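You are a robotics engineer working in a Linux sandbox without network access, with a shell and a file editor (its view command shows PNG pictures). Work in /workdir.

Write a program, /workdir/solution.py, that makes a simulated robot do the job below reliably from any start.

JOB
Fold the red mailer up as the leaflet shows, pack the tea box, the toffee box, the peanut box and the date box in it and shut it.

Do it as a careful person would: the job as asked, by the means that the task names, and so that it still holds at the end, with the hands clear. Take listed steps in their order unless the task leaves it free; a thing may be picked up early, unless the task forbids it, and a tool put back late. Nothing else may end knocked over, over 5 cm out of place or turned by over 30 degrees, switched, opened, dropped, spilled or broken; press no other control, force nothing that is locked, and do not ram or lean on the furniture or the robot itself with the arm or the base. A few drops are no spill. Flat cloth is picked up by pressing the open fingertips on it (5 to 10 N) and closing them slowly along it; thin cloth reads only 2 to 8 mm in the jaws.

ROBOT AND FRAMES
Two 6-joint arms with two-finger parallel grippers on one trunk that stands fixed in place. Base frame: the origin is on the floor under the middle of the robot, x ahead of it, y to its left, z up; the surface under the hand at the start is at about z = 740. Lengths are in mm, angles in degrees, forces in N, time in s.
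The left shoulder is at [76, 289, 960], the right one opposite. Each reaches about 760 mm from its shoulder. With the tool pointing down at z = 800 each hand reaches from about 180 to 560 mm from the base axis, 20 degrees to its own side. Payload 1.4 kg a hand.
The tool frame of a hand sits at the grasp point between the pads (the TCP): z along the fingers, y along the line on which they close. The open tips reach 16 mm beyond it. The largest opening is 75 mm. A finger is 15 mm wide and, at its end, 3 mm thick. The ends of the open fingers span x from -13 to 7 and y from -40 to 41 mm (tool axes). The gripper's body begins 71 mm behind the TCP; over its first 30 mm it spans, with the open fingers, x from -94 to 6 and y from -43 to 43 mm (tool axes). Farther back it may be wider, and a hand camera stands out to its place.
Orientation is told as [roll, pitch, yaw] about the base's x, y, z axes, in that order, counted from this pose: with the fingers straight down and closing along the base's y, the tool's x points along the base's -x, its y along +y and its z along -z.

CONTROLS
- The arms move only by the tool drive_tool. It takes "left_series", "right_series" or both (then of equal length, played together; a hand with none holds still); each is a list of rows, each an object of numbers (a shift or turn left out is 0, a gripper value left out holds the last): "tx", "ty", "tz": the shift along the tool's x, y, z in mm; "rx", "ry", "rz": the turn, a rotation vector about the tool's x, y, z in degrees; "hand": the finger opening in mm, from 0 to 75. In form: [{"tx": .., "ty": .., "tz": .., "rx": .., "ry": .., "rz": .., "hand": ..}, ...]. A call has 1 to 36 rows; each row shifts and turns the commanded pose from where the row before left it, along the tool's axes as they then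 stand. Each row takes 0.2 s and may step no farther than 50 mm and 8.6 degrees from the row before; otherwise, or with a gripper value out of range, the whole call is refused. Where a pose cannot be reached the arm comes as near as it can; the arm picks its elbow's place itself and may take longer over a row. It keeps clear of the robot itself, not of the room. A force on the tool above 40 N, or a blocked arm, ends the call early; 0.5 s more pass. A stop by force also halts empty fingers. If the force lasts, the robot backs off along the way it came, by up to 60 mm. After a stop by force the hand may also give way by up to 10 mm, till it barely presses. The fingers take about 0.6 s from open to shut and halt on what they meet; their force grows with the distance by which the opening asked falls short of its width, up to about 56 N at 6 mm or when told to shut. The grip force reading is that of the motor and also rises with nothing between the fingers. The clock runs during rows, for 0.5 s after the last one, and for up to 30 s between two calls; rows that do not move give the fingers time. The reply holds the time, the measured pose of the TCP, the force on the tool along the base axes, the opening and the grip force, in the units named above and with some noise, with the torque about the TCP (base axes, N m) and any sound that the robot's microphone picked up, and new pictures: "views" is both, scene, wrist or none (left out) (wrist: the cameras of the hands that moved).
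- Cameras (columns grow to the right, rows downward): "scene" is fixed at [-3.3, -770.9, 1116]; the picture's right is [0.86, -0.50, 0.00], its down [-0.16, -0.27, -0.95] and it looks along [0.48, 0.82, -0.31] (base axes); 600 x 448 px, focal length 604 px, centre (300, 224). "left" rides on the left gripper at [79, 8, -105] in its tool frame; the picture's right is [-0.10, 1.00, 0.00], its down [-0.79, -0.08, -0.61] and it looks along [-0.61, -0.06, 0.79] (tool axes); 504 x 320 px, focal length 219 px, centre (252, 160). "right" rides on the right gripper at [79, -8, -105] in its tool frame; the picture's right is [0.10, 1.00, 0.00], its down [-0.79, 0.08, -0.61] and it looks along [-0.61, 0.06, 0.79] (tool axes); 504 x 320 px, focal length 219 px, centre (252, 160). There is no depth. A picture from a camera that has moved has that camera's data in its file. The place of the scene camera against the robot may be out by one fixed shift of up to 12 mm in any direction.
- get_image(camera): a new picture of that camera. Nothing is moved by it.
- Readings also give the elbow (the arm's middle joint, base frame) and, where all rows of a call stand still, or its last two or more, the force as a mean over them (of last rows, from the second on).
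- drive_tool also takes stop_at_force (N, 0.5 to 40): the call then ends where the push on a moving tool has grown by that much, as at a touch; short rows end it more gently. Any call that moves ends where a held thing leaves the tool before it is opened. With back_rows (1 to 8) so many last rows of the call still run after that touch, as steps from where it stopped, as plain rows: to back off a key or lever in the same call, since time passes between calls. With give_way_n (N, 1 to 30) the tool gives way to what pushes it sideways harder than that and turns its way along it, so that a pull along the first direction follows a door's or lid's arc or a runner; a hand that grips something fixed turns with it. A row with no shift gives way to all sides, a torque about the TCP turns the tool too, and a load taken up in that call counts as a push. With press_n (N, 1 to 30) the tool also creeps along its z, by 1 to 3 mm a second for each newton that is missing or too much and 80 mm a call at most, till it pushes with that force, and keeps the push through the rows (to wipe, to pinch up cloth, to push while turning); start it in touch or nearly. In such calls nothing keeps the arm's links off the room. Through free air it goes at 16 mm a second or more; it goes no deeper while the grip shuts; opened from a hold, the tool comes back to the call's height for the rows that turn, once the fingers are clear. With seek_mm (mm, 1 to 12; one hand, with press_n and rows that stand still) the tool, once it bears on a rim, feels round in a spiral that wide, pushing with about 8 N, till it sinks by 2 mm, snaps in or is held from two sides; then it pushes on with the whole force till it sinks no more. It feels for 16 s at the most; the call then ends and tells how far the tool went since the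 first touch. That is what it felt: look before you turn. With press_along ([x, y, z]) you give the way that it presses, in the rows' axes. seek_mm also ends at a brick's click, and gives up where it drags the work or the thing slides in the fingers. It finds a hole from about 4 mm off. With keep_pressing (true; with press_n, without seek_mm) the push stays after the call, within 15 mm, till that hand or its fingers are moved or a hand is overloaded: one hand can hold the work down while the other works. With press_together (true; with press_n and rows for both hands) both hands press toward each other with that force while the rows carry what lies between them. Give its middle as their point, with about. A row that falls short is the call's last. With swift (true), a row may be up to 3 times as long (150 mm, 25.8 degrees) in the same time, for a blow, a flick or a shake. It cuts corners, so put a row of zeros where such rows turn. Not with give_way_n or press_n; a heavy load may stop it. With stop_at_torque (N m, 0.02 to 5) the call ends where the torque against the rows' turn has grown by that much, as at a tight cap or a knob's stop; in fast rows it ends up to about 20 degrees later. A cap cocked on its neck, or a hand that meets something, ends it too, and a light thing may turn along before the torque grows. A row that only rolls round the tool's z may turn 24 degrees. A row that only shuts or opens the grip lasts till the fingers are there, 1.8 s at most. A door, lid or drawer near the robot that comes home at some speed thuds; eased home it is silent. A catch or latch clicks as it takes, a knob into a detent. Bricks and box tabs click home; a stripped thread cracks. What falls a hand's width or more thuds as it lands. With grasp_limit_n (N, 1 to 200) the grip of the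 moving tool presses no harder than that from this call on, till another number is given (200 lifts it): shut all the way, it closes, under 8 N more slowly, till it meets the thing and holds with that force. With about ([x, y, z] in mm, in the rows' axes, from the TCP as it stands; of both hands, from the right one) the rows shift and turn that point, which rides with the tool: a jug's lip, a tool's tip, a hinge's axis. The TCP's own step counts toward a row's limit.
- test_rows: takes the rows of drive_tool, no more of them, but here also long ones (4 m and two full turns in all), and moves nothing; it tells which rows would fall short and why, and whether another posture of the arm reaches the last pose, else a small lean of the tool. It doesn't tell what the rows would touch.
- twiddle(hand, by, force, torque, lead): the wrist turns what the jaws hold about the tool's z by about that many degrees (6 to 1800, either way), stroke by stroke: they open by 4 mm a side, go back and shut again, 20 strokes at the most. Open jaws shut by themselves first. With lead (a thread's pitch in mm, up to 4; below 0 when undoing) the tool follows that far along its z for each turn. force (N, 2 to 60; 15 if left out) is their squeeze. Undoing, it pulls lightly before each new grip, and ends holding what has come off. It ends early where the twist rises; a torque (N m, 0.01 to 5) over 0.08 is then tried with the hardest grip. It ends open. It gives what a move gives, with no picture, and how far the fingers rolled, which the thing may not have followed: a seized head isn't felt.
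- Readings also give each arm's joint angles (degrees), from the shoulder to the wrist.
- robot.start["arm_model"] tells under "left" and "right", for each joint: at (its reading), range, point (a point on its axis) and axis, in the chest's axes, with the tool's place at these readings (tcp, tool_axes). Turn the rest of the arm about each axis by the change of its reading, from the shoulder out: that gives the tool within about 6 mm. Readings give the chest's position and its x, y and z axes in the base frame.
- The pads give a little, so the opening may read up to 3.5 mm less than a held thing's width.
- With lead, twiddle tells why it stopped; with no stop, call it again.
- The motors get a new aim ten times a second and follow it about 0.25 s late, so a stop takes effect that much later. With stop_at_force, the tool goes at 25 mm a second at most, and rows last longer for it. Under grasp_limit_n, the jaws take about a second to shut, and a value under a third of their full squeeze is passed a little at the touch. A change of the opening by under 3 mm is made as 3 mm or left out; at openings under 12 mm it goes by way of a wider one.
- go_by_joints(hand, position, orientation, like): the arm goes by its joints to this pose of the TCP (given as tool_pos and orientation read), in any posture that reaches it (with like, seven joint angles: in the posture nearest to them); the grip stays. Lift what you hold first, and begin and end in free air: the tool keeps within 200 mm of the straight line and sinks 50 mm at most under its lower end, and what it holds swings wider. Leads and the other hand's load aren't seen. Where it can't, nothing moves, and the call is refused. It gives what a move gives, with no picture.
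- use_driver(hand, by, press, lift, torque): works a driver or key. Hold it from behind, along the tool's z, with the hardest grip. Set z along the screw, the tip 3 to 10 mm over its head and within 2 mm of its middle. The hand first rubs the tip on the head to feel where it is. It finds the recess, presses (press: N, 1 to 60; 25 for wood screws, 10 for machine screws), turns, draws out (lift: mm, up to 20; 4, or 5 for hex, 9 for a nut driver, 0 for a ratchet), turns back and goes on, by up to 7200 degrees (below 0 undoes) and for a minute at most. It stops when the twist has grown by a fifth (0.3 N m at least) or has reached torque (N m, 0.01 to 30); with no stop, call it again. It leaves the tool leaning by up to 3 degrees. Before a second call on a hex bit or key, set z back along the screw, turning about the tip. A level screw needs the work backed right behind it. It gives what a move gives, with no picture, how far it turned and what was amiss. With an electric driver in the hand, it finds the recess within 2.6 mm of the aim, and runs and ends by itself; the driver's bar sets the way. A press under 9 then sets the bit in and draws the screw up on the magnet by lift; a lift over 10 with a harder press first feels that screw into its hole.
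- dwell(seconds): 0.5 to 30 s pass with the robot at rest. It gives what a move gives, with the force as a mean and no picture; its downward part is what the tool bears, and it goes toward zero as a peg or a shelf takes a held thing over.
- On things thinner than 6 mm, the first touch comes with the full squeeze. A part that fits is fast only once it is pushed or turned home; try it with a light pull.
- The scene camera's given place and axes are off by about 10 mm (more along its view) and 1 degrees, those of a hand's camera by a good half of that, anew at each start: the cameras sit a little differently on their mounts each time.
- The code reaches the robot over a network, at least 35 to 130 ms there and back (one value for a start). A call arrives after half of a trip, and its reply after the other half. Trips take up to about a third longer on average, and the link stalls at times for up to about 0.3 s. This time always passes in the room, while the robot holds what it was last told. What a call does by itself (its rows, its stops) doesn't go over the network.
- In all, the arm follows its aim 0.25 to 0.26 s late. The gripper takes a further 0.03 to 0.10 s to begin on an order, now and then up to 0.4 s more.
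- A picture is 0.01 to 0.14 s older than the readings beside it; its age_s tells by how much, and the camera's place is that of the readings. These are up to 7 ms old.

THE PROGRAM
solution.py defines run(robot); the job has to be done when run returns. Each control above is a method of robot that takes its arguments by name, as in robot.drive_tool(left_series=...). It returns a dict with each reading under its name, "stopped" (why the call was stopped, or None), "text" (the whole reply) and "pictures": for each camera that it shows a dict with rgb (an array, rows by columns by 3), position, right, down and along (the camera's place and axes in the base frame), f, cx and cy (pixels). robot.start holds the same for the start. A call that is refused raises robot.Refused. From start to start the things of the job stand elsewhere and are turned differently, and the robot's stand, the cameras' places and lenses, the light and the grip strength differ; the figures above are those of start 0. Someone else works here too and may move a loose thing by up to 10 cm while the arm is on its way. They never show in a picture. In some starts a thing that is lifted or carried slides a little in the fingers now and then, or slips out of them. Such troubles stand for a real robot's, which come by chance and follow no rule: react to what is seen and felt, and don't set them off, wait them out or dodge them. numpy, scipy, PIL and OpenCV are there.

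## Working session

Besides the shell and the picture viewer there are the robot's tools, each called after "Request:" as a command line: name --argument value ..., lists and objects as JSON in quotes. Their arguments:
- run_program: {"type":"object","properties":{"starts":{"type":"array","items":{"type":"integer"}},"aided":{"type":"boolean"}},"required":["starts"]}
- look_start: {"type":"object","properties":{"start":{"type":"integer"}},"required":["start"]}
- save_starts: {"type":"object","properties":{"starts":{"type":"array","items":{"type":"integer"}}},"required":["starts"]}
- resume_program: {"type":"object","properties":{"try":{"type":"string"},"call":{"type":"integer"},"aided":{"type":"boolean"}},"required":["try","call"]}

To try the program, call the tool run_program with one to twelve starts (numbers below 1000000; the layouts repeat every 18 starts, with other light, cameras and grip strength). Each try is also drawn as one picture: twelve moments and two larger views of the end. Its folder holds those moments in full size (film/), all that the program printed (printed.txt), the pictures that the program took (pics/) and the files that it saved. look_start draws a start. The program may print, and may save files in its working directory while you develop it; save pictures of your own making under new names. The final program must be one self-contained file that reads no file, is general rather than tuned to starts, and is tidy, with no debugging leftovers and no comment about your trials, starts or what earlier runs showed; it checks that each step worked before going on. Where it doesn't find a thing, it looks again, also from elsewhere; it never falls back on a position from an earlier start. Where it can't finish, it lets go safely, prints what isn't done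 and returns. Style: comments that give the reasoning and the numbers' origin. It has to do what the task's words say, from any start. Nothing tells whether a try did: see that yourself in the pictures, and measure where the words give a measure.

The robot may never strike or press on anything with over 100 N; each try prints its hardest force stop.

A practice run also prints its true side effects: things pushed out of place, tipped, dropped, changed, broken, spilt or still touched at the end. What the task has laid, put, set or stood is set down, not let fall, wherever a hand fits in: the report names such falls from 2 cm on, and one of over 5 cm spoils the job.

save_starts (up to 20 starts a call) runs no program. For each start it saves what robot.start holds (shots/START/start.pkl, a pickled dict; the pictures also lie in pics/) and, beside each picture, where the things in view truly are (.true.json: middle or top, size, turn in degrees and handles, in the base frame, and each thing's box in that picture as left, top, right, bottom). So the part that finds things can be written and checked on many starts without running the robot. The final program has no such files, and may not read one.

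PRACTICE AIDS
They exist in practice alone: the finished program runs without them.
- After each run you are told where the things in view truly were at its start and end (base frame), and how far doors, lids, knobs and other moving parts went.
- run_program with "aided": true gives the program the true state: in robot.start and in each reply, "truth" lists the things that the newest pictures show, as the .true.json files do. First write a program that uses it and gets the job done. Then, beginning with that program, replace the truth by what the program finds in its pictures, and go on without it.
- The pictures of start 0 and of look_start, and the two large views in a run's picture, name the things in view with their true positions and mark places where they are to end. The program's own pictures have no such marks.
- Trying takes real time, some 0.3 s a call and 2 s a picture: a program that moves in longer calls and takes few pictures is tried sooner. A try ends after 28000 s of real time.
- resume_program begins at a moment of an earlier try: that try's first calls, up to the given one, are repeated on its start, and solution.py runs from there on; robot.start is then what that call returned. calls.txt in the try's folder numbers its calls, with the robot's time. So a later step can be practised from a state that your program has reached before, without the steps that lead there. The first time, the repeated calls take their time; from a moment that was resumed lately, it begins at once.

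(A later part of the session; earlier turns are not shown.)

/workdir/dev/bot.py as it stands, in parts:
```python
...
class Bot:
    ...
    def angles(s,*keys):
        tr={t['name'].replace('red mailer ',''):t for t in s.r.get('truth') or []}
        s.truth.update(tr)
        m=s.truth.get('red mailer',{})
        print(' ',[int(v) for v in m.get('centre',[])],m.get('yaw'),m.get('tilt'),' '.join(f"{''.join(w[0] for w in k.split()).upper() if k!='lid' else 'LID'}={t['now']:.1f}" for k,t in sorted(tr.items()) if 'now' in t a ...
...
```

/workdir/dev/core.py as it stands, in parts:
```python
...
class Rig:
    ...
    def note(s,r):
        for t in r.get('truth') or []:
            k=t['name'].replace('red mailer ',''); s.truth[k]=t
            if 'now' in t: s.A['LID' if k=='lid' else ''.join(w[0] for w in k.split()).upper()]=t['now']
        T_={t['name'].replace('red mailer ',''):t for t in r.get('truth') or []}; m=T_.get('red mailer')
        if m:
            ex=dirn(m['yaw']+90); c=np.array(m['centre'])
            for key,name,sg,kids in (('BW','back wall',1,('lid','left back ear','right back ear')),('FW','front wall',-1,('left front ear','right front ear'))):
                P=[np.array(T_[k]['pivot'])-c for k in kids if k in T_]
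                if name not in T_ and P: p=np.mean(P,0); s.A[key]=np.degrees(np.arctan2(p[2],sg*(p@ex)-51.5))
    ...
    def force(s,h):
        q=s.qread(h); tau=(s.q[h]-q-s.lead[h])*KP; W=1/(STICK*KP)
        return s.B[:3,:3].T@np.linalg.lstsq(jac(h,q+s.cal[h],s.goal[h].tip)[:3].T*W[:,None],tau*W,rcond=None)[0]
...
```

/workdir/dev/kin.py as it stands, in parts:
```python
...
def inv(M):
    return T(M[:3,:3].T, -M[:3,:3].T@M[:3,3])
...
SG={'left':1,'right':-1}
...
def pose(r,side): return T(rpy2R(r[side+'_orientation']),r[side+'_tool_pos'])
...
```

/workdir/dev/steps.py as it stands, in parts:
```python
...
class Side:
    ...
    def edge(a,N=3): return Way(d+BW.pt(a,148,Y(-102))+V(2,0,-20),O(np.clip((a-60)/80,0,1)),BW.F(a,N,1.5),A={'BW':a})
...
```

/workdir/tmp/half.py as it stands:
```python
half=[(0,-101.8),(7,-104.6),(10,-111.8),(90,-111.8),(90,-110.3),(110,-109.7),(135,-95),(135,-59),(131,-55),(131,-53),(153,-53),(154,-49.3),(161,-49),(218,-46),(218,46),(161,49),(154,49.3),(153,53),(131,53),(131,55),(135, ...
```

```bash
cd /workdir && for n in 042; do echo "--- $n"; cut -c1-130 runs/${n}_start17/out.txt; done; tail -n 22 runs/044_start17/out.txt | cut -c1-130; python3 -c "
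import pickle
L=pickle.load(open('runs/042_start17/log.pkl','rb'))
for e in L:
    if 'heard' in e['r']: print(e['r']['text'][:1500]); print({k:v for k,v in e['r'].items() if k not in('text','truth','pictures')})
"
```

```text
--- 042
== mark left 134
137 pinch l [-54.3  37.7  32.8] F [ -0.1   1.1 -12.9] op3 [416, 8, 742] -89.0  BW=88 FW=90 LBE=89 LFE=89 LIW=97 LLW=1 LOW=90 LWT=8
138 touch r [ -25.  -227.2   -1.5] F [ 2.2  1.  -5.7] op40 [416, 8, 742] -89.0  
139 slide r [ -25.5 -223.3   -1.1] F [ 0.6  4.1 -5.1] op40 [416, 8, 742] -89.0  
141 20 r [ -24.6 -214.6   21.6] F [ 1.1  6.6 -3. ] op40 [416, 8, 741] -89.0  RIW=8 ROW=2
142 40 r [ -24.6 -207.4   38.4] F [ 0.5  6.2 -3.9] op40 [416, 8, 742] -89.0  RIW=15
143 50 r [ -25.1 -199.7   45.7] F [ 0.1  5.3 -3.9] op40 [416, 8, 742] -89.0  RIW=22 ROW=-0
144 60 r [ -25.1 -193.7   50.7] F [-0.4  4.8 -3.7] op40 [416, 8, 742] -89.0  RIW=28
145 set r [ -24.9 -233.1   24.8] F [ 0.1 -0.1 -0.2] op40 [416, 8, 742] -89.0  RIW=10
== mark lifted 145
146 under r [  -4.9 -207.9    7.7] F [ 1.3  2.5 -1.4] op0 [416, 8, 742] -89.0  RIW=12
147 (25, 10) r [  -3.2 -177.4   61.9] F [ 0.3  2.1 -0.6] op0 [416, 8, 742] -89.0  RIW=22 ROW=19
148 (70, 12) r [  -5.4 -115.9   85.8] F [ 0.5  2.  -2.2] op0 [416, 8, 742] -89.0  RBE=87 RIW=17 ROW=64
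149 (90, 12) r [ -7.9 -87.6  80.5] F [-0.4  0.8 -0.4] op0 [416, 8, 742] -89.0  RBE=89 RIW=14 ROW=87
== mark raised 149
150 open r [ -8.7 -86.2  78.1] F [-0.1  1.  -1. ] op46 [416, 8, 742] -89.0  ROW=90
151 (90, 30, 35, 22) r [ -9.8 -80.6  76.7] F [-0.2  2.9 -1.6] op46 [416, 8, 742] -89.0  RBE=90 RIW=18 RWT=0
152 (90, 50, 38, 22) r [-10.  -75.3  69.7] F [ 0.8  3.1 -4.6] op46 [416, 8, 741] -89.0  RIW=21 RWT=0
153 (90, 70, 40, 22) r [ -9.4 -74.2  59.2] F [ 0.5  1.6 -4.6] op46 [416, 8, 741] -89.0  RIW=17 RWT=0
154 (90, 90, 40, 22) r [ -8.2 -69.   49.7] F [-0.4 -0.5 -3.5] op46 [416, 8, 741] -89.0  RIW=25 RWT=0
155 (90, 100, 47, 26) r [ -7.7 -72.2  40.9] F [ 0.1 -1.4 -4. ] op40 [416, 8, 741] -89.0  RIW=47 RWT=0
156 (90, 97, 60, 36) r [ -9.4 -71.6  26.7] F [-1.  -1.9 -0.7] op33 [416, 8, 741] -89.0  RFE=90 RIW=60 RWT=0
157 (90, 96, 65, 46) r [ -9.4 -70.1  18.5] F [-0.9 -2.  -0.7] op33 [416, 8, 741] -89.0  RIW=61 ROW=90 RWT=0
== mark rolled 157
158 ease r [ -7.9 -72.   22.7] F [-0.1 -2.7  1.1] op33 [416, 8, 742] -89.0  RIW=63 RWT=0
159 shut r [ -8.7 -82.7  24.7] F [-0.8 -1.6  2.9] op9 [416, 8, 742] -89.0 1 RIW=110 ROW=90 RWT=0
== mark shut 159
160 9 r [ -9.8 -83.6  21.7] F [-2.4 -1.6  0.6] op11 [417, 8, 741] -88.0  BW=90 RIW=107 RWT=0
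   ! None {'heard': 'click'}
161 13 r [ -9.9 -84.9  21. ] F [-2.  -1.  -0.4] op13 [417, 8, 741] -88.0  RIW=98 RWT=0
162 17 r [-10.3 -85.9  20.6] F [-2.5 -0.6  0.9] op16 [417, 8, 741] -88.0  RIW=91 RWT=0
163 light r [-10.2 -86.4  20.3] F [-1.  -0.4 -3. ] op18 [417, 8, 741] -88.0  RIW=91 RWT=0
164 opened r [-10.  -84.5  18.3] F [-0.2 -1.   1.2] op30 [417, 8, 742] -88.0  RIW=92 ROW=90 RWT=0
165 off r [-42.8 -97.7  82.2] F [-0.4 -0.1  0.8] op30 [416, 8, 742] -89.0  RIW=93 RWT=0
169 done l [-49.2 165.7 119.5] F [ 0.1 -0.5 -1. ] op30 [415, 8, 741] -89.0  BW=89
== mark tray 170
== mark end 170
== mark wings 224
225 on l [ 24.   -1.5 189.4] F [ 0.3 -0.8 -1.7] op60 [412, 9, 741] -89.0  LID=-1 TF=53
226 (6, 65) l [  6.8   3.9 168.9] F [-0.2 -0.7 -3.4] op60 [412, 10, 741] -89.0  BW=91 LID=6 TF=70
227 (8, 85) l [  1.1   4.1 156.7] F [ 0.3 -1.4 -4.3] op60 [412, 10, 741] -89.0  LID=9 TF=86
228 (8, 102) l [  0.7   3.9 146.3] F [ 1.  -1.4 -4.9] op57 [412, 10, 741] -89.0  LID=9 TF=101
229 (10, 120) l [  5.1   2.9 133.8] F [ 1.  -0.8 -4.4] op50 [412, 10, 741] -89.0  LID=7 TF=121
230 astride l [ 35.5   2.6 122.7] F [ 0.6 -0.8 -5. ] op38 [407, 11, 741] -89.0  LID=8 TF=127
231 22 l [ 24.6   3.6 121. ] F [ 0.7 -1.4 -6.1] op38 [405, 11, 741] -89.0  LID=16 TF=128
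232 32 l [ 15.4   3.4 118.4] F [ 1.5 -2.1 -6.8] op38 [403, 11, 741] -89.0  LID=23 TF=130
233 42 l [  6.    3.5 113. ] F [ 2.4 -2.8 -6.7] op38 [403, 11, 741] -89.0  LID=33 TF=130
234 50 l [ -1.1   3.2 107.2] F [ 4.  -3.6 -7.2] op38 [403, 11, 741] -89.0  LID=42 TF=130
235 56 l [-4.4  1.4 99.6] F [-0.  -0.2 -2.2] op38 [405, 9, 741] -89.0  LID=50 TF=130
236 63 l [-3.9  0.7 98.2] F [-0.4 -0.1 -2.6] op39 [406, 8, 741] -89.0  LID=51 TF=129
237 70 l [-4.8 -1.1 94.5] F [ 1.1 -1.7 -5.5] op39 [407, 7, 741] -89.0  LID=55 TF=124
238 77 l [-8.  -0.6 82.4] F [ 0.7 -1.3 -5.9] op50 [407, 7, 741] -89.0  LID=68 TF=105
239 85 l [-17.8   4.5  64.8] F [ 0.7 -1.  -5.6] op56 [404, 9, 741] -88.0  FW=89 LID=86 TF=94
240 90 l [-21.7   7.   58.4] F [ 1.4 -1.9 -9.2] op56 [401, 11, 741] -88.0  LID=91 TF=88
241 90 l [-23.3   9.3  56. ] F [  1.5  -2.  -15.7] op56 [401, 11, 741] -88.0  LID=91 TF=88
242 up l [-14.9  -1.   76.6] F [ 1.4 -1.3 -2.4] op56 [402, 10, 741] -88.0  LID=92 TF=88
243 off l [-15.2 119.6 145.8] F [ 0.7 -0.6 -0.8] op56 [402, 10, 741] -88.0  LID=92 TF=88
== mark shut 244
== mark end 244
clock: 332.8
left_tool_pos: [361.3, 56.1, 788.7]
left_orientation: [-1.6, -42.7, -88.1]
left_wrist_force: [1.2, -1.1, 16.6]
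left_mean force: [-0.52, -1.14, 15.31]
left_torque: [0.08, -0.05, 0.09]
left_opening: 2.7
left_grip_force: 23.9
left_joint angles: [28.3, 27.9, 0.0, 122.9, 5.9, 53.1, -52.6]
left_elbow: [186.1, 232.0, 1193.1]
right_tool_pos: [400.8, -78.7, 778.9]
right_orientation: [-6.9, -32.7, 0.8]
right_wrist_force: [-2.8, -3.9, 8.4]
right_mean force: [-4.24, -6.02, 9.26]
right_torque: [0.96, -0.12, 0.04]
right_opening: 13.3
right_grip_force: 22.4
right_joint angles: [39.9, 32.8, 0.0, 113.9, 11.1, 115.5, 36.0]
right_elbow: [185.0, -196.1, 1182.0]
right joints allow a turn about the tool's z of: [80.0, -160.0]
chest position: [-0.6, -0.1, 960.0]
chest axes: [[1.0, 0.0, 0.0003], [0.0, 1.0, 0.0001], [-0.0003, -0.0001, 1.0]]
heard: click
{'stopped': None, 'clock': 332.8, 'left_tool_pos': [361.3, 56.1, 788.7], 'left_orientation': [-1.6, -42.7, -88.1], 'left_wrist_force': [1.2, -1.1, 16.6], 'left_mean force': [-0.52, -1.14, 15.31], 'left_torque': [0.08, -0.05, 0.09], 'left_opening': 2.7, 'left_grip_force': 23.9, 'left_joint angles': [28.3, 27.9, 0.0, 122.9, 5.9, 53.1, -52.6], 'left_elbow': [186.1, 232.0, 1193.1], 'right_tool_pos': [400.8, -78.7, 778.9], 'right_orientation': [-6.9, -32.7, 0.8], 'right_wrist_force': [-2.8, -3.9, 8.4], 'right_mean force': [-4.24, -6.02, 9.26], 'right_torque': [0.96, -0.12, 0.04], 'right_opening': 13.3, 'right_grip_force': 22.4, 'right_joint angles': [39.9, 32.8, 0.0, 113.9, 11.1, 115.5, 36.0], 'right_elbow': [185.0, -196.1, 1182.0], "right joints allow a turn about the tool's z of": [80.0, -160.0], 'chest position': [-0.6, -0.1, 960.0], 'chest axes': [[1.0, 0.0, 0.0003], [0.0, 1.0, 0.0001], [-0.0003, -0.0001, 1.0]], 'heard': 'click'}
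```

View /workdir/runs/042_start17/film.png

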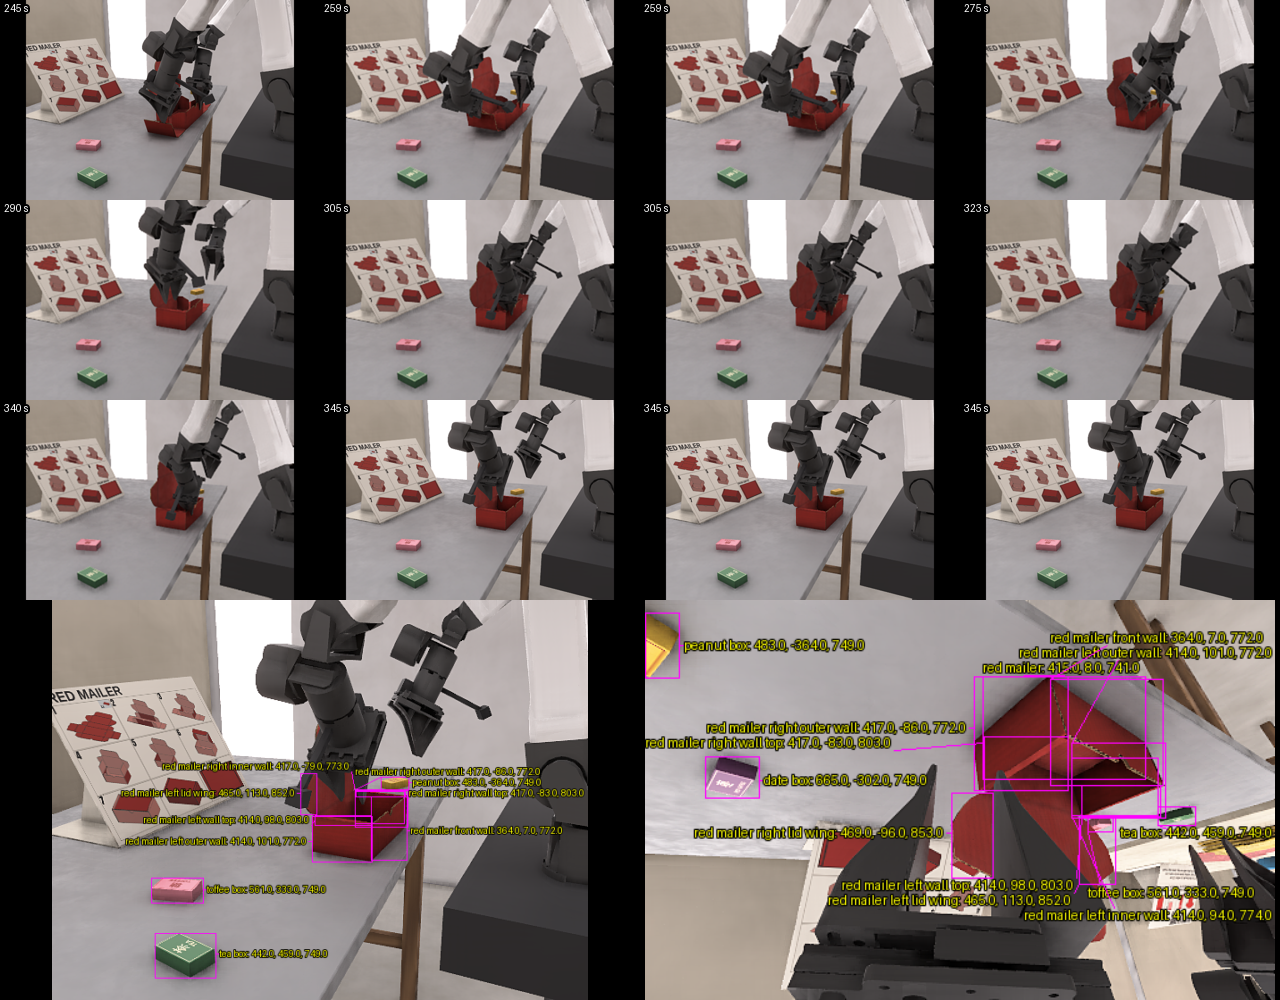

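```bash
cd /workdir && cat > tmp/c5.py <<'E'
import sys; sys.path.insert(0,'dev')
from kin import *
import pickle
np.set_printoptions(precision=2,suppress=True,linewidth=200)
out=pickle.load(open('tmp/cal.pkl','rb'))
for n,(B,DD) in out.items():
    for h in SG:
        D=[d for d in DD if d['h']==h]; E=np.array([d['cmd']-d['q'] for d in D]); S=np.array([d['s'] for d in D])
        c=np.array([np.linalg.lstsq(np.c_[S[:,j],np.ones(len(D))],E[:,j],rcond=None)[0] for j in range(6)])
        print(n,h[0],'lag',c[:,0],'bias',c[:,1],'sd',(E-S*c[:,0]-c[:,1]).std(0))
X=[inv(d['M'])@d['C0'] for n,(B,DD) in out.items() for d in DD[:1]+DD[-1:]]
for x in X: print(x[:3,3],x[:3,2],x[:3,0])
E
python3 tmp/c5.py; python3 tmp/c3.py 'brot,bpos!' | cut -c1-200; python3 - <<'E'
import json
for n in range(18):
    D={}
    for c in ('scene','left','right'):
        for t in json.load(open(f'/workdir/shots/{n}/pics/000_{c}.true.json'))['things']:
            if t['name'].endswith(' box') or t['name']=='red mailer': D[t['name']]=(*map(int,t['centre'][:2]),int(t['yaw']))
    print(n,*[f'{k[:3]}{v}'.replace(' ','') for k,v in sorted(D.items())])
E
```

```text
17 l lag [0.15 0.35 0.14 0.13 0.28 0.2 ] bias [-0.03  0.04 -0.27  0.24  0.01 -0.1 ] sd [0.07 0.11 0.18 0.23 0.1  0.15]
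17 r lag [0.13 0.46 0.16 0.26 0.33 0.24] bias [-0.03 -0.07 -0.14  0.04 -0.02 -0.04] sd [0.12 0.18 0.24 0.27 0.11 0.12]
0 l lag [0.18 0.3  0.2  0.22 0.31 0.22] bias [ 0.02 -0.07  0.01 -0.   -0.03  0.  ] sd [0.11 0.22 0.29 0.3  0.15 0.15]
0 r lag [0.14 0.36 0.14 0.21 0.28 0.18] bias [-0.07 -0.19 -0.02  0.08  0.01 -0.02] sd [0.09 0.27 0.43 0.31 0.12 0.16]
2 l lag [0.14 0.39 0.12 0.24 0.3  0.18] bias [ 0.07 -0.11  0.06 -0.13  0.   -0.01] sd [0.12 0.21 0.31 0.24 0.17 0.14]
2 r lag [0.13 0.41 0.15 0.21 0.38 0.18] bias [-0.   -0.1   0.03 -0.    0.04  0.03] sd [0.09 0.14 0.23 0.22 0.15 0.14]
9 l lag [0.15 0.42 0.14 0.2  0.33 0.2 ] bias [ 0.12  0.05 -0.19  0.11  0.09  0.07] sd [0.07 0.18 0.22 0.22 0.14 0.18]
9 r lag [0.17 0.38 0.18 0.27 0.32 0.25] bias [ 0.07 -0.2   0.25 -0.17  0.08 -0.01] sd [0.07 0.15 0.19 0.19 0.13 0.14]
12 l lag [0.13 0.47 0.12 0.21 0.28 0.23] bias [ 0.01 -0.   -0.07 -0.03 -0.   -0.02] sd [0.06 0.12 0.21 0.22 0.13 0.12]
12 r lag [0.14 0.37 0.14 0.19 0.24 0.21] bias [-0.02 -0.1   0.02 -0.04 -0.04  0.06] sd [0.09 0.13 0.18 0.23 0.14 0.11]
14 l lag [0.07 0.32 0.1  0.19 0.23 0.2 ] bias [-0.03 -0.15  0.08 -0.02 -0.06 -0.11] sd [0.15 0.23 0.34 0.29 0.17 0.17]
14 r lag [0.09 0.31 0.1  0.2  0.25 0.22] bias [ 0.01 -0.07 -0.05 -0.   -0.04  0.07] sd [0.15 0.27 0.45 0.28 0.11 0.16]
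[  79.64    7.31 -103.56] [-0.61 -0.06  0.79] [-0.1  1.  -0. ]
[  79.04   -7.96 -104.69] [-0.61  0.06  0.79] [ 0.1  1.  -0. ]
[  79.71    7.45 -104.06] [-0.61 -0.06  0.79] [-0.1  1.  -0. ]
[  79.04   -8.1  -104.95] [-0.61  0.06  0.79] [ 0.1  1.  -0. ]
[  80.3     7.49 -103.57] [-0.61 -0.06  0.79] [-0.1  1.  -0. ]
[  78.93   -7.84 -104.78] [-0.61  0.06  0.79] [0.1 1.  0. ]
[  79.63    7.44 -103.75] [-0.61 -0.06  0.79] [-0.1  1.   0. ]
[  79.29   -7.78 -104.76] [-0.61  0.06  0.79] [0.1 1.  0. ]
[  79.8     7.35 -103.7 ] [-0.61 -0.06  0.79] [-0.1  1.  -0. ]
[  79.03   -8.05 -104.68] [-0.61  0.06  0.79] [ 0.1  1.  -0. ]
[  79.8     7.45 -103.44] [-0.61 -0.06  0.79] [-0.1  1.   0. ]
[  78.96   -7.85 -104.68] [-0.61  0.06  0.79] [ 0.1  1.  -0. ]
('off', 'cam', 'bl', 'sag', 'gbl', 'brot', 'bpos')
17 l off[ 0.63 -0.45  0.77 -0.47  1.53  0.88] sag[ 0.09 -0.01  0.53  1.48] gbl[-0.03  0.17] brot[ 0.05 -1.57] bpos[-1.44 -1.65 -1.03]
17 r off[ 0.47  0.12 -0.13  1.    1.89 -3.24] sag[ 0.06 -0.01  0.28  0.26] gbl[0.05 0.12] brot[-0.29 -1.07] bpos[ 1.71  7.39 -2.41]
0 l off[ 0.06 -2.11  1.22 -2.59 -0.76  0.59] sag[ 0.16 -0.01  0.36  1.08] gbl[-0.03  0.1 ] brot[ 0.04 -1.39] bpos[-9.68  0.15 -7.54]
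0 r off[ 0.58  0.65 -0.59  1.43  2.13  2.84] sag[0.05 0.05 0.32 0.61] gbl[0.08 0.02] brot[-0.25 -0.94] bpos[4.98 2.2  0.07]
2 l off[-0.42 -1.26 -0.04  0.09 -1.5  -3.58] sag[0.09 0.09 0.37 0.26] gbl[0.02 0.12] brot[ 0.72 -0.96] bpos[-0.03 -4.2  -4.87]
2 r off[-0.11 -0.45  1.78  2.31 -1.18  3.98] sag[0.06 0.01 0.16 0.91] gbl[0.11 0.09] brot[-0.23 -1.69] bpos[16.04 -2.54 -3.55]
9 l off[-0.22  1.01  0.08  2.41  0.02  2.36] sag[-0.    0.07 -0.05  0.84] gbl[0.08 0.14] brot[-0.04 -1.32] bpos[ 9.94 -0.12 -2.46]
9 r off[ 0.22 -0.44  0.44  0.21  0.   -1.17] sag[0.07 0.05 0.29 0.1 ] gbl[-0.02  0.11] brot[-0.43 -0.92] bpos[ 3.79  3.41 -1.26]
12 l off[-0.32 -0.74 -0.01 -1.45 -1.52  0.77] sag[ 0.07  0.01  0.32 -0.24] gbl[-0.03  0.11] brot[ 0.73 -0.01] bpos[-5.04  0.98  3.57]
12 r off[ 0.38 -0.94  1.25  7.46 -0.51  2.8 ] sag[ 0.08 -0.15  0.27  1.73] gbl[-0.06 -0.01] brot[ 0.39 -0.65] bpos[26.51 -6.13 -4.2 ]
14 l off[-0.14 -0.49 -0.05  2.06 -0.72  0.44] sag[0.08 0.11 0.18 0.61] gbl[0.1  0.06] brot[ 0.42 -0.7 ] bpos[10.06 -1.31 -0.89]
14 r off[ 0.25 -1.    0.82  0.43  0.74 -2.96] sag[ 0.08 -0.08  0.49  0.16] gbl[0.   0.01] brot[-0.76 -0.67] bpos[ 4.87  6.11 -2.26]
[0.13 0.15 0.1  0.58 0.62 0.67] [0.92 0.78 1.21 0.75 1.06 1.   2.31 0.77 0.88 1.6  0.97 0.95]
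0 dat(623,-273,-30) pea(538,-379,90) red(434,-33,-116) tea(622,195,154) tof(391,245,-84)
1 dat(466,-256,-109) pea(606,-313,139) red(469,4,43) tea(638,319,-48) tof(456,323,57)
2 dat(489,-442,-46) pea(557,-346,-158) red(455,-42,-85) tea(665,293,81) tof(482,299,-99)
3 dat(467,-444,-39) pea(323,-317,170) red(415,22,-171) tea(432,280,134) tof(346,187,-117)
4 dat(505,-340,153) pea(382,-335,51) red(457,-67,-80) tea(487,401,-152) tof(437,235,126)
5 dat(369,-411,-102) pea(282,-338,83) red(433,-165,-78) tea(563,102,-119) tof(370,157,107)
6 dat(403,-528,-93) pea(533,-520,38) red(336,-204,-129) tea(510,166,113) tof(394,161,120)
7 dat(470,-393,5) pea(649,-296,-156) red(462,-31,-94) tea(621,284,153) tof(595,155,-123)
8 dat(540,-212,86) pea(343,-175,-19) red(460,101,113) tea(343,415,-173) tof(287,275,-175)
9 dat(596,-315,-150) pea(458,-345,-135) red(378,-16,-99) tea(537,165,-163) tof(404,340,132)
10 dat(419,-402,177) pea(510,-301,158) red(464,-81,134) tea(518,118,-41) tof(416,333,175)
11 dat(683,-311,-23) pea(468,-405,161) red(482,-96,-99) tea(613,77,170) tof(579,267,152)
12 dat(444,-396,141) pea(328,-327,25) red(471,-69,-64) tea(452,321,129) tof(686,220,27)
13 dat(386,-398,111) pea(356,-188,-45) red(404,20,-63) tea(422,319,-82) tof(558,332,-69)
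14 dat(592,-320,107) pea(467,-283,-171) red(356,-9,-88) tea(311,315,-131) tof(400,381,-79)
15 dat(619,-356,-42) pea(411,-455,-38) red(403,-84,-141) tea(497,267,-179) tof(556,178,63)
16 dat(584,-190,-29) pea(486,-289,75) red(448,-56,69) tea(563,438,158) tof(367,236,-69)
17 dat(665,-302,169) pea(483,-364,-113) red(432,25,-90) tea(442,459,-10) tof(561,333,17)
```

```bash
cd /workdir && cat tmp/top2.py | head -30; python3 tmp/top2.py
```

```text
import sys; sys.path.insert(0,'dev')
from kin import *
import pickle,cv2,geo,json
exec(open('tmp/half.py').read()); O=np.array([(v,u) for u,v in half]+[(v,-u) for u,v in half[::-1]])
ims=[]; k=3.0
x,y=np.mgrid[860:130:-k,570:-570:-k]; G=np.stack([x,y,740+0*x],-1)
px=lambda P:np.c_[(570-P[:,1])/k,(860-P[:,0])/k].round().astype('i4')
for n in range(18):
    c=pickle.load(open(f'shots/{n}/start.pkl','rb'))['pictures']['scene']
    Q=(G-c['position'])@np.array([c['right'],c['down'],c['along']]).T
    im=cv2.remap(c['rgb'],(Q[...,0]/Q[...,2]*c['f']+c['cx']).astype('f4'),(Q[...,1]/Q[...,2]*c['f']+c['cy']).astype('f4'),1)
    cv2.polylines(im,[px(O+[395,0])],True,(0,255,0)); cv2.putText(im,str(n),(3,15),0,.6,(255,255,0),2); ims.append(im)
geo.sheet(ims,4)
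```

View /workdir/tmp/m.png

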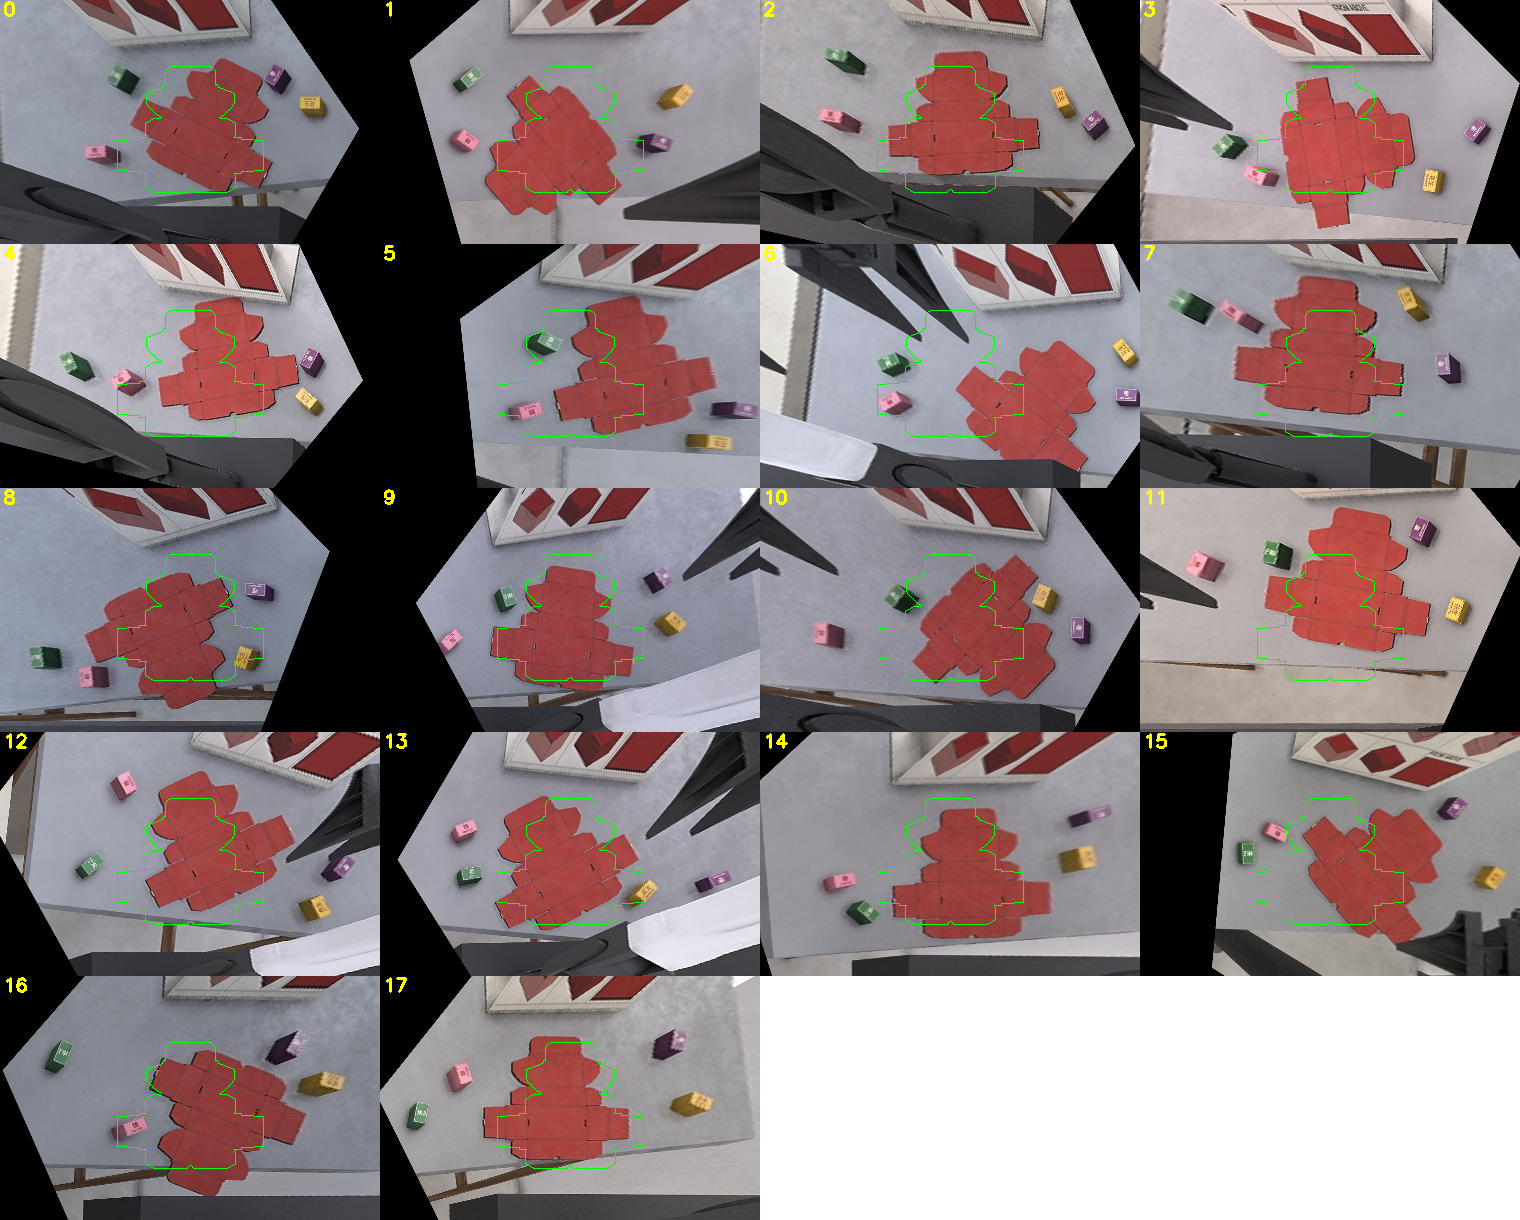

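```bash
mkdir -p /workdir/src && cd /workdir/src && cat > 1_arm.py <<'E'
"""Fold the red mailer as its leaflet shows, pack the four small boxes in it and shut it.

The arms' readings are degrees off, while card has to be caught by a 3 mm edge. So the flat blank first serves as a
calibration target for both arms and all three cameras. From then on a hinged model of the mailer is fitted to the
pictures before and after every fold. One hand holds the work while the other folds; forces are made by aiming the
soft joints past the contact. Lengths are in mm, angles in degrees, forces in N.
"""
from functools import lru_cache

import cv2
import numpy as np
from scipy.optimize import least_squares
from scipy.spatial import ConvexHull

TABLE = 740.0                                   # height of the table top, from the task
SIGN = {'left': 1, 'right': -1}
OTHER = {'left': 'right', 'right': 'left'}
X, Y, Z = np.eye(3)


class Setback(Exception):
    """A step went wrong in a way that a fresh look and another try may mend."""


class GiveUp(Exception):
    """The job can't be finished."""


# ---------------------------------------------------------------------------------------------------------- frames

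def vec(*numbers):
    return np.array(numbers, float)


def unit(v):
    return v / np.linalg.norm(v, axis=-1, keepdims=True).clip(1e-9)


def sin(angle):
    return np.sin(np.radians(angle))


def cos(angle):
    return np.cos(np.radians(angle))


def atan2(y, x):
    return np.degrees(np.arctan2(y, x))


def wrap(angle, period=360):
    return (angle + period / 2) % period - period / 2


def heading(azimuth):
    return vec(cos(azimuth), sin(azimuth), 0)


def turn(vector):
    """The rotation matrix of a rotation vector."""
    return cv2.Rodrigues(np.radians(vector, dtype=float))[0]


def turn_vector(matrix):
    return np.degrees(cv2.Rodrigues(matrix[:3, :3].copy())[0].ravel())


def frame(rotation=np.eye(3), origin=(0, 0, 0)):
    matrix = np.eye(4)
    matrix[:3, :3], matrix[:3, 3] = rotation, origin
    return matrix


def inverse(matrix):
    return frame(matrix[:3, :3].T, -matrix[:3, 3] @ matrix[:3, :3])


def carry(matrix, points):
    return points @ matrix[:3, :3].T + matrix[:3, 3]


def about(point, vector, shift=0):
    """A turn about a point, followed by a shift."""
    rotation = turn(vector)
    return frame(rotation, point - rotation @ point + shift)


def on_table(x, y, yaw):
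    return frame(turn(Z * yaw), (x, y, TABLE))


def grid(*axes):
    return np.stack(np.meshgrid(*axes, indexing='ij'), -1).reshape(-1, len(axes)).astype(float)


def pointing(fingers, camera_side):
    """Tool axes with the fingers along one direction and the camera's side as near as can be to another."""
    z = unit(fingers)
    x = unit(camera_side - z * (camera_side @ z))
    return np.column_stack([x, np.cross(z, x), z])


def leaning(to_x, to_y, camera_azimuth):
    """Tool axes of a hand whose body leans by these angles toward +x and +y from its fingertips."""
    return pointing(-vec(sin(to_x) / cos(to_x), sin(to_y) / cos(to_y), 1), heading(camera_azimuth))


def reaching(azimuth, tilt):
    """Tool axes of a hand that points toward an azimuth, `tilt` off straight down, with the camera underneath."""
    return pointing(heading(azimuth) * sin(tilt) - Z * cos(tilt), -heading(azimuth))


FINGERTIPS = vec(2, 0, 16)                      # middle of the shut fingers' ends, in the tool frame


class Way:
    """A waypoint: the tool's point `tip` lies at `place`, with these tool axes, and pushes with `force`."""

    def __init__(self, place, axes, force=(0, 0, 0), tip=FINGERTIPS):
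        self.place, self.axes, self.force, self.tip = vec(*place), axes, vec(*force), vec(*tip)

    @property
    def tool(self):
        return frame(self.axes, self.place - self.axes @ self.tip)

    def by(self, x=0, y=0, z=0, force=(0, 0, 0)):
        return Way(self.place + (x, y, z), self.axes, force, self.tip)

    def carried(self, matrix):
        rotation = matrix[:3, :3]
        return Way(carry(matrix, self.place), rotation @ self.axes, rotation @ self.force, self.tip)

    def mirrored(self):
        flip = np.diag([1., -1, 1])
        return Way(flip @ self.place, flip @ self.axes @ flip, flip @ self.force, flip @ self.tip)


# ------------------------------------------------------------------------------------------------------------ arms

# Link lengths and joint ranges as in robot.start["arm_model"], without its third joint, which never moves.
UPPER_ARM, FOREARM, FOREARM_CRANK, WRIST, TOOL = 264.0, 252.24, 13.76, 74.0, vec(44, 0, 166.3)
JOINT_RANGE = np.array([[-148, -88, FOREARM_CRANK + 4, -88, 2, -118], [173, 118, 175, 88, 178, 118]])
# Measured from command against reading: stiffness in N mm per degree, and the lag that friction leaves.
STIFFNESS = np.radians([80, 80, 80, 10, 10, 10]) * 1000
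FRICTION_LAG = vec(.13, .40, .22, .22, .26, .20)
# What can be wrong with an arm, as usual value and spread, from fits to pictures of a known shape: six joint zeros,
# tilt and shift of the shoulder, turn and shift of the camera, and the sag of joints 2 to 5 in degrees per N m.
ARM_ERROR = np.r_[[0] * 6, 0, -1, [0] * 9, .07, .04, .3, .6]
ARM_SPREAD = np.r_[1, 1.5, 1.5, 3, 3, 3, .6, .6, 12, 6, 6, [.5] * 3, [4] * 3, .04, .06, .2, .4]
SCENE_SPREAD = vec(1, 1, 1, 10, 10, 15)         # the scene camera's turn and shift, from the task


def link_frames(hand, q):
    """The frames after each joint, and last the tool's, for joint angles q."""
    s = SIGN[hand]
    joints = ((-s * q[0] * Z, (60, 300 * s, 960)), (q[1] * Y, (20, 0, 0)), (q[2] * Y, (0, 0, UPPER_ARM)),
              (q[3] * Y, (-60, 0, 245)), (s * (90 - q[4]) * X, (0, 0, WRIST)), (-s * q[5] * Z, (0, 0, 0)),
              (0 * Z, TOOL))
    frames = [np.eye(4)]
    for vector, origin in joints:
        frames.append(frames[-1] @ frame(turn(vector), origin))
    return frames[1:]


def joint_angles(hand, tool):
    """Inverse of link_frames with the elbow up; beyond its reach the arm is stretched out."""
    s = SIGN[hand]
    wrist = carry(tool, -TOOL) - (60, 300 * s, 960)
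    azimuth = atan2(wrist[1], wrist[0])
    axes = turn(-azimuth * Z) @ tool[:3, :3]
    swing, pitch = atan2(-axes[1, 2], np.hypot(axes[0, 2], axes[2, 2])), atan2(axes[0, 2], axes[2, 2]) % 360
    roll = (turn(pitch * Y) @ turn(swing * X)).T @ axes
    out, up = np.hypot(*wrist[:2]) - 20 - WRIST * sin(pitch), wrist[2] - WRIST * cos(pitch)
    cosine = (out ** 2 + up ** 2 - UPPER_ARM ** 2 - FOREARM ** 2) / (2 * UPPER_ARM * FOREARM)
    bend = np.degrees(np.arccos(np.clip(cosine, -1, 1)))
    shoulder = atan2(out, up) - atan2(FOREARM * sin(bend), UPPER_ARM + FOREARM * cos(bend))
    elbow = bend + FOREARM_CRANK
    return vec(-s * azimuth, shoulder, elbow, pitch - shoulder - elbow, 90 - s * swing,
               -s * atan2(roll[1, 0], roll[0, 0]))


@lru_cache(None)
def hand_solids(hand, opening):
    """Corners of convex solids round the hand, in the tool frame, measured from pictures of the gripper."""
    sections = ((16, -3, 2.5), (-10, -23, 8), (-30, -43, 14.5), (-42, -63, 19), (-50, -92, 21), (-62, -92, 21))
    fingers = [np.vstack([grid((back, 7), s * (opening / 2 + vec(0, thick)), [z]) for z, back, thick in pair])
               for pair in zip(sections, sections[1:]) for s in (1, -1)]
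    body, stalk = grid((-94, 7), (-43, 43), (-100, -62)), grid((-10, 80), (-12, 12), (-135, -112))
    return fingers + [body, stalk, grid((74, 104), 8 * SIGN[hand] + vec(-15, 15), (-133, -103))]


class Arm:
    """One arm: its calibration, and what its motors were last told."""

    def __init__(self, hand, start):
        self.hand, self.error = hand, ARM_ERROR
        self.mount = inverse(self.told_tool(start)) @ told_camera(start['pictures'][hand])
        self.read(start)
        self.rest_at(self.motors)

    def told_tool(self, reply):
        roll, pitch, yaw = reply[self.hand + '_orientation']
        axes = turn(yaw * Z) @ turn(pitch * Y) @ turn(roll * X) @ np.diag([-1., 1, -1])
        return frame(axes, reply[self.hand + '_tool_pos'])

    def read(self, reply):
        self.motors = joint_angles(self.hand, self.told_tool(reply))
        self.opening = reply[self.hand + '_opening']

    def rest_at(self, motors):
        """Take these angles as the standing command, with no force in it."""
        self.aim, self.lead, self.goal = motors, np.zeros(6), self.way(motors)

    def true_of_told(self, q, error):
        """Where the shoulder truly is, and how far the joints truly are from their readings."""
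        pitch, swing = q[1:4].sum(), q[4] - 90
        wrist = sin(pitch) * (.94 + .63 * cos(swing))           # torques of the links' own weights, N m
        elbow = wrist + .0182 * FOREARM * sin(q[1] + q[2] - FOREARM_CRANK)
        torques = vec(elbow + .0283 * UPPER_ARM * sin(q[1]), elbow, wrist, .63 * cos(pitch) * sin(swing))
        shoulder = about(vec(60, 300 * SIGN[self.hand], 960), np.r_[error[6:8], 0], error[8:11])
        return shoulder, error[:6] + np.r_[0, error[17:] * torques, 0]

    def links(self, motors, error=None):
        shoulder, off = self.true_of_told(motors, self.error if error is None else error)
        return [shoulder @ link for link in link_frames(self.hand, motors + off)]

    def camera_mount(self, error):
        return self.mount @ frame(turn(error[11:14]), error[14:17])

    def way(self, motors, tip=FINGERTIPS):
        tool = self.links(motors)[-1]
        return Way(carry(tool, tip), tool[:3, :3], tip=tip)

    def motors_for(self, way):
        """The command that makes the tool take this pose and push with its force."""
        way = way.carried(inverse(self.true_of_told(self.motors, self.error)[0]))
        q = joint_angles(self.hand, way.tool)
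        motors = q - self.true_of_told(q - self.error[:6], self.error)[1]
        if way.force.any():
            s = SIGN[self.hand]
            motors += [np.cross(link[:3, :3] @ axis, way.place - link[:3, 3]) @ way.force
                       for link, axis in zip(link_frames(self.hand, q), (-s * Z, Y, Y, Y, -s * X, -s * Z))] / STIFFNESS
        return motors

    def leeway(self, way):
        """Degrees left to the nearest joint stop."""
        motors = self.motors_for(way)
        return min((motors - JOINT_RANGE[0]).min(), (JOINT_RANGE[1] - motors).min())

    def limbs(self, motors):
        """Centres of balls of 38 mm radius that cover the arm from the shoulder to the gripper's body."""
        links = self.links(motors)
        spans = ((1, (0, 0, 0), (0, 0, 264), 10), (2, (-55, 0, 0), (-60, 0, 245), 10), (3, (0, -15, 0), (0, 15, 0), 2),
                 (3, (-64, 0, 73), (0, 0, 73), 3), (5, (0, 0, 20), (0, 0, 50), 2))
        return np.vstack([carry(links[i], np.linspace(a, b, n)) for i, a, b, n in spans])

    def between(self, start, end, share):
        """The tip goes straight; the hand turns as its joints would, which is the way round that they allow."""
        if share >= 1:
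            return end
        q = [joint_angles(self.hand, way.tool) for way in (start, end)]
        axes = link_frames(self.hand, q[0] + share * (q[1] - q[0]))[-1][:3, :3]
        return Way(start.place + share * (end.place - start.place), axes,
                   start.force + share * (end.force - start.force), start.tip + share * (end.tip - start.tip))

    def step(self, start, end):
        """Shift and turn, in the tool's axes, from one command to the next."""
        change = inverse(link_frames(self.hand, start)[-1]) @ link_frames(self.hand, end)[-1]
        return np.r_[change[:3, 3], turn_vector(change)]

    def steps_to(self, way, count):
        """That many steps to a waypoint, each joint leading by its friction lag; also the new aim and lead."""
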